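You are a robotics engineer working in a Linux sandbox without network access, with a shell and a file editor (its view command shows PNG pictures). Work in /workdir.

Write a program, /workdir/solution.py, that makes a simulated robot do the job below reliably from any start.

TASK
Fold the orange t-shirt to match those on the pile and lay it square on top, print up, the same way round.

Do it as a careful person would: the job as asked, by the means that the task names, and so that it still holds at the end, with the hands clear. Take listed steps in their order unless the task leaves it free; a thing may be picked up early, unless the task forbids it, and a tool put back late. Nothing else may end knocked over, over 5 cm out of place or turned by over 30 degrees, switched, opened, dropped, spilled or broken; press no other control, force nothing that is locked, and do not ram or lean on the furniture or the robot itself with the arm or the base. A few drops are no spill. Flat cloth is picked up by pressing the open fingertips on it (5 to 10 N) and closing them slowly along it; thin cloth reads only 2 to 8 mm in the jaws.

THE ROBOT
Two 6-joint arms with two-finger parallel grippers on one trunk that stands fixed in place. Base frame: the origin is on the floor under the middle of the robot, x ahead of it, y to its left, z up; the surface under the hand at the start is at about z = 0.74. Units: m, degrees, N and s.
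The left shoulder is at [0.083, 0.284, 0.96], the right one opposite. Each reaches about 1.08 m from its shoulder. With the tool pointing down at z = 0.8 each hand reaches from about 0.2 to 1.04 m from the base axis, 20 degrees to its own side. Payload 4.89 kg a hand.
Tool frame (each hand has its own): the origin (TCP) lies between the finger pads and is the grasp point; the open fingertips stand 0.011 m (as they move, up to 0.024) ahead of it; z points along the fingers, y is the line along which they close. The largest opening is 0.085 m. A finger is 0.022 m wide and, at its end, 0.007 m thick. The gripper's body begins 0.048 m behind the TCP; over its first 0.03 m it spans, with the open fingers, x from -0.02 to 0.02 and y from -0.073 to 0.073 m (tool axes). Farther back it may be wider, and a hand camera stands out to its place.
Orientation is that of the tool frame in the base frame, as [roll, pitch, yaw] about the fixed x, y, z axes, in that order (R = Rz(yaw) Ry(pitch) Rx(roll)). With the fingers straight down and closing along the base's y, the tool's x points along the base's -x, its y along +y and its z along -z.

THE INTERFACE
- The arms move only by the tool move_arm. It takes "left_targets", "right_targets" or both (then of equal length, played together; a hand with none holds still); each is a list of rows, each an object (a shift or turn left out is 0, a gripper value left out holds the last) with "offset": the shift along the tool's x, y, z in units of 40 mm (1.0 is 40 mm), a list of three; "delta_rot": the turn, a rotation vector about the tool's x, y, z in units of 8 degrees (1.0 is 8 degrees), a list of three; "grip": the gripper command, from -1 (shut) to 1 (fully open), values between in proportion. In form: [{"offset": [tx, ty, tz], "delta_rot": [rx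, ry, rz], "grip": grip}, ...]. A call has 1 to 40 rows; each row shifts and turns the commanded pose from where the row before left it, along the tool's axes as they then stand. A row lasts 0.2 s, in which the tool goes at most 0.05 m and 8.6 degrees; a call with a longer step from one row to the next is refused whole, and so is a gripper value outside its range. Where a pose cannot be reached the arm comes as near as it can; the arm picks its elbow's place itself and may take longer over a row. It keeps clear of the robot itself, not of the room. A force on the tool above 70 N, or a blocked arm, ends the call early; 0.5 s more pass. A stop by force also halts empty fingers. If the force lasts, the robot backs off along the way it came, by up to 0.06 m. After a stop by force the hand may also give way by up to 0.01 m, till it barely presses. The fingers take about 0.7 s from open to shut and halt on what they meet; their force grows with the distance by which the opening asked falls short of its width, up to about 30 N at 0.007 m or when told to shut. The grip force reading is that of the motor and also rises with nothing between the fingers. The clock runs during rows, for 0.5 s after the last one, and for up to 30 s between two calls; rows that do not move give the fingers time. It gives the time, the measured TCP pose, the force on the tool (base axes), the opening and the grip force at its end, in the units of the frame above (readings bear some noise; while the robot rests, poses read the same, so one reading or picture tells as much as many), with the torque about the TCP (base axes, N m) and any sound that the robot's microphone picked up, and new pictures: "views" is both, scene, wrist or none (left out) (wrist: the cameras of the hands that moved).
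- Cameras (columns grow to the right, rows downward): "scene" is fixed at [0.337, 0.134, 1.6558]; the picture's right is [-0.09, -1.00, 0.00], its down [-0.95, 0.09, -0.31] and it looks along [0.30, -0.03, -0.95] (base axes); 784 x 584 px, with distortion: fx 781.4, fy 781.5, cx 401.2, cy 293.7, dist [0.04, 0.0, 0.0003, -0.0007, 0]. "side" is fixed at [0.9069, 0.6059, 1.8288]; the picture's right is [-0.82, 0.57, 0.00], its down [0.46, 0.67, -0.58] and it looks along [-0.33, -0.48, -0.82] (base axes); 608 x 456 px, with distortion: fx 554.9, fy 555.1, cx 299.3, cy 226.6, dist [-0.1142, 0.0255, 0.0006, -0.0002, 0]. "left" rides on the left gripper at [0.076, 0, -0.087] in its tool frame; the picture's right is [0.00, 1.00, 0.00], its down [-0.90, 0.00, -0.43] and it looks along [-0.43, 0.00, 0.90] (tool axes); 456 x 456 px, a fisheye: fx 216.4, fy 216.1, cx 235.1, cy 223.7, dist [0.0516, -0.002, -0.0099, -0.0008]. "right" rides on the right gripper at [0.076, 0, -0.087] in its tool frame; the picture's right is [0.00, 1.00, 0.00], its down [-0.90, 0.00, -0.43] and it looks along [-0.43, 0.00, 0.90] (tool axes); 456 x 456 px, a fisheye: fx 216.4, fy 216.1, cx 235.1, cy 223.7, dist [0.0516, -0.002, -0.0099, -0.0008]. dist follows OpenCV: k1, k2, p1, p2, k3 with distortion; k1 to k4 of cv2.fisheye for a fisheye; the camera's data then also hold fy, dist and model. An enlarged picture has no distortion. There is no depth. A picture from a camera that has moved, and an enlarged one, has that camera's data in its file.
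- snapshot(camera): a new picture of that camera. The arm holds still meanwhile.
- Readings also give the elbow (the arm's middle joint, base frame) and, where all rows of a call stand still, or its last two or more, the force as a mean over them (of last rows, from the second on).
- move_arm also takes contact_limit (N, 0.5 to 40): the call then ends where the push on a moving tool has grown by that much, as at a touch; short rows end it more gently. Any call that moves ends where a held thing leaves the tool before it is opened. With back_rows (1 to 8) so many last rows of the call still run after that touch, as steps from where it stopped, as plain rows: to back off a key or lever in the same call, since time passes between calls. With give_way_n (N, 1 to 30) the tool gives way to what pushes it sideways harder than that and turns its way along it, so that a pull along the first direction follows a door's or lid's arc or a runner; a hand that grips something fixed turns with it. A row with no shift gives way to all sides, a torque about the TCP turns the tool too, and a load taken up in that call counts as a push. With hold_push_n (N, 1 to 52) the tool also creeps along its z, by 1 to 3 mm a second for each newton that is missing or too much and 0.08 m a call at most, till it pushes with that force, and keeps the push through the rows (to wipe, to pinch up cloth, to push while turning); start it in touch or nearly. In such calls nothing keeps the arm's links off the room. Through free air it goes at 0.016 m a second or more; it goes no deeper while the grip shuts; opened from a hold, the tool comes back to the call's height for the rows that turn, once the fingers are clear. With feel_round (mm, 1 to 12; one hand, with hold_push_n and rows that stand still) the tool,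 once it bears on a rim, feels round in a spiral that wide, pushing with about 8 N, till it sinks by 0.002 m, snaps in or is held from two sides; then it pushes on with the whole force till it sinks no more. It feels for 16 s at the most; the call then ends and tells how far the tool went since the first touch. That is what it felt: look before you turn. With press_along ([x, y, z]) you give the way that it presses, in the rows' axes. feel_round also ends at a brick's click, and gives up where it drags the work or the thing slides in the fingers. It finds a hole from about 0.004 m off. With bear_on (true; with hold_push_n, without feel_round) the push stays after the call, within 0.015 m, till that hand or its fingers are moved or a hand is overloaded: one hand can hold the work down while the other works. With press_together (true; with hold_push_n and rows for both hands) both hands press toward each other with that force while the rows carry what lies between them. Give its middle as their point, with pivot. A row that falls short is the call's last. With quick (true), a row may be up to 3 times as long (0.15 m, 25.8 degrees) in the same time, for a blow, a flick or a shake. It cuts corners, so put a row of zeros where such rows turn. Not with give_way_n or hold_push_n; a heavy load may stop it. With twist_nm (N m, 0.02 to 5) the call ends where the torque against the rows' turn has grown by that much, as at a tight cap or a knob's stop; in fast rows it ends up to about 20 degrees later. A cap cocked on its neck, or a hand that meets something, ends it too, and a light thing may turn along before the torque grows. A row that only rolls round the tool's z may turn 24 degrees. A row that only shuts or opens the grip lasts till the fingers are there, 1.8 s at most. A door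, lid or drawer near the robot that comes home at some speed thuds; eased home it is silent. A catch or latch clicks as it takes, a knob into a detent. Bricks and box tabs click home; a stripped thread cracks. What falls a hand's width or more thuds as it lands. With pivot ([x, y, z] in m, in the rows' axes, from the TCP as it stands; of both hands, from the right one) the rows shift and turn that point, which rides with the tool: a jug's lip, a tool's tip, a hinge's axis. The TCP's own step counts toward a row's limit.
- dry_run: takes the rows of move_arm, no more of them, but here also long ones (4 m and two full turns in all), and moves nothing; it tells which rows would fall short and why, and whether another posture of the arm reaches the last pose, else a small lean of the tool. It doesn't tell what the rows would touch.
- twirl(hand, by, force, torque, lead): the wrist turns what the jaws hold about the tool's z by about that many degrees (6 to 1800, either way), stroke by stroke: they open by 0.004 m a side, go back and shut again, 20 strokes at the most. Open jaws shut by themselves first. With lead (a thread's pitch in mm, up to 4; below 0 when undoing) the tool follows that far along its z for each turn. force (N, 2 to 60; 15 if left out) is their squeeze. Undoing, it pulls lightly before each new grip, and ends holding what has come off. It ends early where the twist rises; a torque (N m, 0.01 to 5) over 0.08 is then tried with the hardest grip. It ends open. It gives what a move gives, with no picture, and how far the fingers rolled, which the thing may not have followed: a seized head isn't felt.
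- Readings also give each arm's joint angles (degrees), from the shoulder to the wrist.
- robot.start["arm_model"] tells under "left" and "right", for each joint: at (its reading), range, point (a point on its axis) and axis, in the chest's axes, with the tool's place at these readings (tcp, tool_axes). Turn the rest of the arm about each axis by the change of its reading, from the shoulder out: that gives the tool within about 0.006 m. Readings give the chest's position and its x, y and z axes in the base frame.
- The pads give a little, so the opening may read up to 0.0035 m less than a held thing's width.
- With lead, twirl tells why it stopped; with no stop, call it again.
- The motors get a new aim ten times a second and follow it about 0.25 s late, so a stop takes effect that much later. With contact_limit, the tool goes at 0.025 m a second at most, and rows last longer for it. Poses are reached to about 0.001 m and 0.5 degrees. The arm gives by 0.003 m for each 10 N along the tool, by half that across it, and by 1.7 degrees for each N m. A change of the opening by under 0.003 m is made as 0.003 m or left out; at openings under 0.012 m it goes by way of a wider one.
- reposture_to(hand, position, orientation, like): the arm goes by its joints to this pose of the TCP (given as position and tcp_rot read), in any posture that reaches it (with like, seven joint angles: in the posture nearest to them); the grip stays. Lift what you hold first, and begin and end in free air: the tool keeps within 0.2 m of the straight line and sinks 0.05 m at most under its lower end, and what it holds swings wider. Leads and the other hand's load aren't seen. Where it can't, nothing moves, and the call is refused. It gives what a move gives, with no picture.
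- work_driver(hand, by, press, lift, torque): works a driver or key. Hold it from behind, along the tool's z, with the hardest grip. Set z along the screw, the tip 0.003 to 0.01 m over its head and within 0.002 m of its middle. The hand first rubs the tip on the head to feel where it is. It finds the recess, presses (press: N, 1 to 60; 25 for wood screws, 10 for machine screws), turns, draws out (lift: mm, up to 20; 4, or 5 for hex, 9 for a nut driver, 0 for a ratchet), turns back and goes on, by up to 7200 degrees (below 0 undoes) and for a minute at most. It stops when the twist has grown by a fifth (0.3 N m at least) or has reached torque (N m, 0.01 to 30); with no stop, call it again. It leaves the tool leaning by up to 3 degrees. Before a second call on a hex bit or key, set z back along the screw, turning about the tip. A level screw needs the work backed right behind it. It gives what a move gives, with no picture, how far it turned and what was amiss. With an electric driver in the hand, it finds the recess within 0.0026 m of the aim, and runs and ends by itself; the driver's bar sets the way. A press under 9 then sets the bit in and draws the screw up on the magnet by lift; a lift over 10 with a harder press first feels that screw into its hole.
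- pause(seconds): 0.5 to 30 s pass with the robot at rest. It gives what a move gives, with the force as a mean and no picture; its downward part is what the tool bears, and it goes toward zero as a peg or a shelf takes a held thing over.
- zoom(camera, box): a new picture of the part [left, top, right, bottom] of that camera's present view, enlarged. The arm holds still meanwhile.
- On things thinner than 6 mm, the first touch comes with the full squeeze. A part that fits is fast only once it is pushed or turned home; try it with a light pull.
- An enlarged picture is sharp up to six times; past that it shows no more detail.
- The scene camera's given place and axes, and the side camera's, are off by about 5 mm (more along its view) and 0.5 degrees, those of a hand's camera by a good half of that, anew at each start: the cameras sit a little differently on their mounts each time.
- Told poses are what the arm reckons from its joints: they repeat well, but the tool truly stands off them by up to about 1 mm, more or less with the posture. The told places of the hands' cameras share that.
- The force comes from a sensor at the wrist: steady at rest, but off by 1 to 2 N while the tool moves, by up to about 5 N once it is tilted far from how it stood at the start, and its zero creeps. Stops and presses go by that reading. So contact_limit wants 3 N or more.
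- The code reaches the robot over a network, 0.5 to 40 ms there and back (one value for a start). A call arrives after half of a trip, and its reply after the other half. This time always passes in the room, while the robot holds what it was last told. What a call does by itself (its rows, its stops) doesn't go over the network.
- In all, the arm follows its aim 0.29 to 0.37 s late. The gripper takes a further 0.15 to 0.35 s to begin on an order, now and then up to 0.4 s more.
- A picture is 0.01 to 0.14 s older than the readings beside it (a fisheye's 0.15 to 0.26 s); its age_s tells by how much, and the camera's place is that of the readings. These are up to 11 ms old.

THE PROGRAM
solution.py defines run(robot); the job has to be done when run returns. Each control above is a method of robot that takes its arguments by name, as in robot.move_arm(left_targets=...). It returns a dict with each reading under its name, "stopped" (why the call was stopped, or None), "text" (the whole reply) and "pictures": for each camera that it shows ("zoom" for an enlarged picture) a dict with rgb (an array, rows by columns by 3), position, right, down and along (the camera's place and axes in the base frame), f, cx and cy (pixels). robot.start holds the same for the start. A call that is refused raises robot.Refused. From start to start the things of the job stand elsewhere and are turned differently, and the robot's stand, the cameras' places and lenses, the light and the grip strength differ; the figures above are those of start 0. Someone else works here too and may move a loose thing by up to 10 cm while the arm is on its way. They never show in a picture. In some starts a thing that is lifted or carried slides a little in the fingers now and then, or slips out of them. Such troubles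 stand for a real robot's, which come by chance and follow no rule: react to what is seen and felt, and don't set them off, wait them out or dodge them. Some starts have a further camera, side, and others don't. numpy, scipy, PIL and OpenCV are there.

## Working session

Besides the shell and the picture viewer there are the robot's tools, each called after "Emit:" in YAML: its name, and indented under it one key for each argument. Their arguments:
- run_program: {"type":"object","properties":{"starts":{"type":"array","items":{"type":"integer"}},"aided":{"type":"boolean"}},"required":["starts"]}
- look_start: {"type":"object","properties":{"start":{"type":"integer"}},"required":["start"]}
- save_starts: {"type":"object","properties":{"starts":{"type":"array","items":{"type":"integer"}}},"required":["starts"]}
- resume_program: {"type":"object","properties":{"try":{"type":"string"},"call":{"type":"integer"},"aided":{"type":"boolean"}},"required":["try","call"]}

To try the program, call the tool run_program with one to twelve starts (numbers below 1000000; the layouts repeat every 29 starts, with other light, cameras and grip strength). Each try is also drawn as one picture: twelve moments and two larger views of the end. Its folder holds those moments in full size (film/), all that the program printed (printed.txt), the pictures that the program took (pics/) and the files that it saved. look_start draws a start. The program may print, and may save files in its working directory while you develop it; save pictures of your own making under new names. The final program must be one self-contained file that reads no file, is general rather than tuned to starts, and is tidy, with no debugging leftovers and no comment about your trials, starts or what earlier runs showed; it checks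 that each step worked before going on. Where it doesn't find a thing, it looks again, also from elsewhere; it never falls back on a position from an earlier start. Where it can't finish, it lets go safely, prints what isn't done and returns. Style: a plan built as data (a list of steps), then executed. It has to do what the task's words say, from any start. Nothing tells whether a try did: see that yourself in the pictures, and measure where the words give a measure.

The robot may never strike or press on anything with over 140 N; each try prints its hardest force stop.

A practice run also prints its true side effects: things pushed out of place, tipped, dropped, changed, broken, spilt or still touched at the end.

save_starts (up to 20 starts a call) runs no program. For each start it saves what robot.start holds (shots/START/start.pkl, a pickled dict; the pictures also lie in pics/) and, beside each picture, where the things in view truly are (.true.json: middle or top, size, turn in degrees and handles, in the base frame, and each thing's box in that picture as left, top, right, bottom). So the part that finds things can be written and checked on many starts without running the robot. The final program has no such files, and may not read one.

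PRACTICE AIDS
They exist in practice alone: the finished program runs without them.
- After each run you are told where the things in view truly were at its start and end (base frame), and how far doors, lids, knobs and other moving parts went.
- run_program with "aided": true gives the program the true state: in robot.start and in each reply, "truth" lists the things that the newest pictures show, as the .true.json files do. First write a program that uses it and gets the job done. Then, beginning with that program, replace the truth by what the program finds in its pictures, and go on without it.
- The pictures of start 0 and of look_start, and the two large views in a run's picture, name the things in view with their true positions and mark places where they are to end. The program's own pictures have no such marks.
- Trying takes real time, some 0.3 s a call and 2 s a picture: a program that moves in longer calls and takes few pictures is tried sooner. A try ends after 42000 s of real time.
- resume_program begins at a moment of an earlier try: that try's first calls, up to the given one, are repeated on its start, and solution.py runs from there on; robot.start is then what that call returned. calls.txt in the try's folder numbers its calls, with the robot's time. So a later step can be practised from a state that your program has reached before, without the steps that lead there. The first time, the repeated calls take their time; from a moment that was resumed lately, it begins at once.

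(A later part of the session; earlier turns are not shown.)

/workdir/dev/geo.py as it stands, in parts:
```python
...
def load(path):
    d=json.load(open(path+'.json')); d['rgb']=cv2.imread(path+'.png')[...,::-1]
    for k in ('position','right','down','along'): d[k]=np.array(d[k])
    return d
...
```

```bash
cd /workdir; ls runs/004_start7 runs/004_start7/pics; cat dev/e2.py; python3 - <<'E'
import pickle
h=pickle.load(open('/workdir/runs/005_start26/hist.pkl','rb'))
print(len(h)); print(h[4][2]['text']); print(h[4][2]['truth'][0]); print(h[9][2]['text'][:600])
E
```

```text
runs/004_start7:
calls.txt
film
film.png
held.pkl
pics
pile.pkl
pilezoom.pkl
printed.txt
solution.py
survey.pkl

runs/004_start7/pics:
000_left.json
000_left.png
000_right.json
000_right.png
000_scene.json
000_scene.png
000_side.json
000_side.png
001_left.json
001_left.png
001_right.json
001_right.png
001_scene.json
001_scene.png
002_right.json
002_right.png
003_zoom.json
003_zoom.png
007_left.json
007_left.png
011_left.json
011_left.png
011_scene.json
011_scene.png
012_zoom.json
012_zoom.png
def tee(d): 
    return [t for t in d['truth'] if t['name']=='orange t-shirt'][0]
def ext(w): return 0.024-(0.0568-np.sqrt(0.057**2-(w/2-0.005)**2))
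def gcmd(w): return w/0.0425-1
def run(robot):
    print('wall',time.time())
    b=Bot(robot); T=tee(robot.start)
    P=[t for t in robot.start['truth'] if t['name'].startswith('folded')][0]
    c=np.array(T['centre']); pc=np.array(P['centre'])
    var=int(round(abs(robot.start['pictures']['scene']['position'][0])*1e4))%6
    print('variant',var)
    b.go(left=([0.55,0.35,1.30],down(0)),right=([0.55,-0.35,1.30],down(0)),views='both'); b.save(b.last,'survey')
    ph='left' if pc[1]>0 else 'right'; oh='right' if ph=='left' else 'left'
    b.go(**{ph:([pc[0]+0.076,pc[1],1.10],down(0))},views='wrist'); b.save(b.last,'pile')
    b.zoom(ph,[135,25,335,225],'pilezoom')
    b.go(**{ph:([0.55,np.sign(pc[1])*0.45,1.15],down(0))})
    u=(c-pc)[:2]; u/=np.linalg.norm(u)
    s=c[:2]+u*0.27
    if var<2:
      for w in (0.085,0.06,0.04,0.02,0.0):
        b.go(**{oh:([s[0],s[1],0.78],down(0),gcmd(w))},hold=2)
        b.go(**{oh:([s[0],s[1],0.74],down(0))},contact_limit=5,tag='touch')
        print(robot.pause(seconds=0.5)['text'][:520])
      b.go(**{oh:([s[0],s[1],0.9],down(0))})
    k=np.array(T['own_corners'][3]); d=(c-k)[:2]; d/=np.linalg.norm(d); k=k[:2]+d*0.012
    ang=np.degrees(np.arctan2(d[1],d[0]))-90
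    ang=(ang+90)%180-90
    w=[0.04,0.04,0.03,0.05,0.04,0.025][var]
    h=oh
    b.go(**{h:([k[0],k[1],0.88],down(ang),gcmd(w))})
    b.go(**{h:([k[0],k[1],0.80],down(ang))},views='wrist')
    print('wall',time.time())
    z=0.74+ext(w)
    z0=np.array([0,0,0.])
    if var in (0,3):
        b.go(**{h:([k[0],k[1],z+0.003],down(ang))},step=0.02)
        b.raw(**{h+'_targets':[{'grip':g} for g in np.linspace(gcmd(w),-1,5)]},hold_push_n=7,tag='holdpush')
    elif var in (1,2):
        b.go(**{h:([k[0],k[1],z-0.001],down(ang))},step=0.02)
        b.raw(**{h+'_targets':[{'grip':-1}]},tag='plain')
    else:
        b.go(**{h:([k[0],k[1],z],down(ang))},step=0.02)
        b.raw(**{h+'_targets':[{'grip':g,'offset':[0,0,-0.01]} for g in list(np.linspace(gcmd(w),-1,5)[1:])+[-1,-1]]},tag='moving')
    b.go(**{h:([k[0],k[1],0.90],down(ang))},views='both')
    b.zoom(h,[165,200,305,340],'held')
    print('wall',time.time())
17
time: 15.4
left_position: [0.6198, 0.4722, 0.9842]
left_tcp_rot: [-171.2, 18.0, -178.8]
left_wrist_force: [-0.2, -0.6, -0.3]
left_ft_torque: [0.03, -0.04, 0.04]
left_gripper_width: 0.0024
left_grasp_force: 27.9
left_joint angles: [-26.1, 4.9, 0.0, 114.8, 132.4, 74.5, -24.5]
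left_elbow: [0.0959, 0.4301, 1.3832]
right_position: [0.6705, 0.0125, 1.0802]
right_tcp_rot: [179.9, 0.0, 179.9]
right_wrist_force: [0.0, 0.1, 0.1]
right_ft_torque: [-0.01, -0.03, -0.03]
right_gripper_width: 0.0404
right_grasp_force: 0.0
right_joint angles: [25.0, 35.1, 0.0, 52.9, 88.0, 89.9, 25.1]
right_elbow: [0.2781, -0.3112, 1.3079]
left joints allow a turn about the tool's z of: [150.0, -200.0]
right joints allow a turn about the tool's z of: [150.0, -200.0]
chest position: [0.0001, 0.0001, 0.9599]
chest axes: [[1.0, 0.0, 0.0], [0.0, 1.0, 0.0], [0.0, 0.0, 1.0]]
{'name': 'orange t-shirt', 'centre': [0.651, 0.29, 0.779], 'corners': [[0.759, 0.142, 0.752], [0.661, 0.468, 0.752], [0.587, 0.463, 0.908], [0.611, 0.067, 0.758]], 'top_z': 0.973, 'own_corners': [[0.607, 0.26, 0.742], [0.598, 0.113, 0.742], [0.661, 0.151, 0.741], [0.621, 0.469, 0.963]], 'lies_open': 0.38, 'neck': [0.628, 0.408, 0.742]}
time: 31.5
left_position: [0.4701, 0.5174, 0.7996]
left_tcp_rot: [-179.9, 0.2, 179.9]
left_wrist_force: [-0.3, 0.9, 0.2]
left_ft_torque: [-0.14, -0.05, -0.02]
left_gripper_width: 0.0024
left_grasp_force: 27.9
left_joint angles: [-32.0, 12.5, 0.0, 135.7, 148.3, 89.8, -32.1]
left_elbow: [0.1419, 0.4631, 1.375]
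right_position: [0.6232, 0.1408, 1.1678]
right_tcp_rot: [179.9, 0.3, -179.8]
right_wrist_force: [-0.3, -0.3, 0.1]
right_ft_torque: [0.05, -0.06, 0.0]
right_gripper_width: 0.0852
right_grasp_force: 0.1
right_joint angles: [35.2, 55.2, 0.0, 3.0, 58.5, 90.1, 35.0]
right_elbow: [0.341, -0.213,
```

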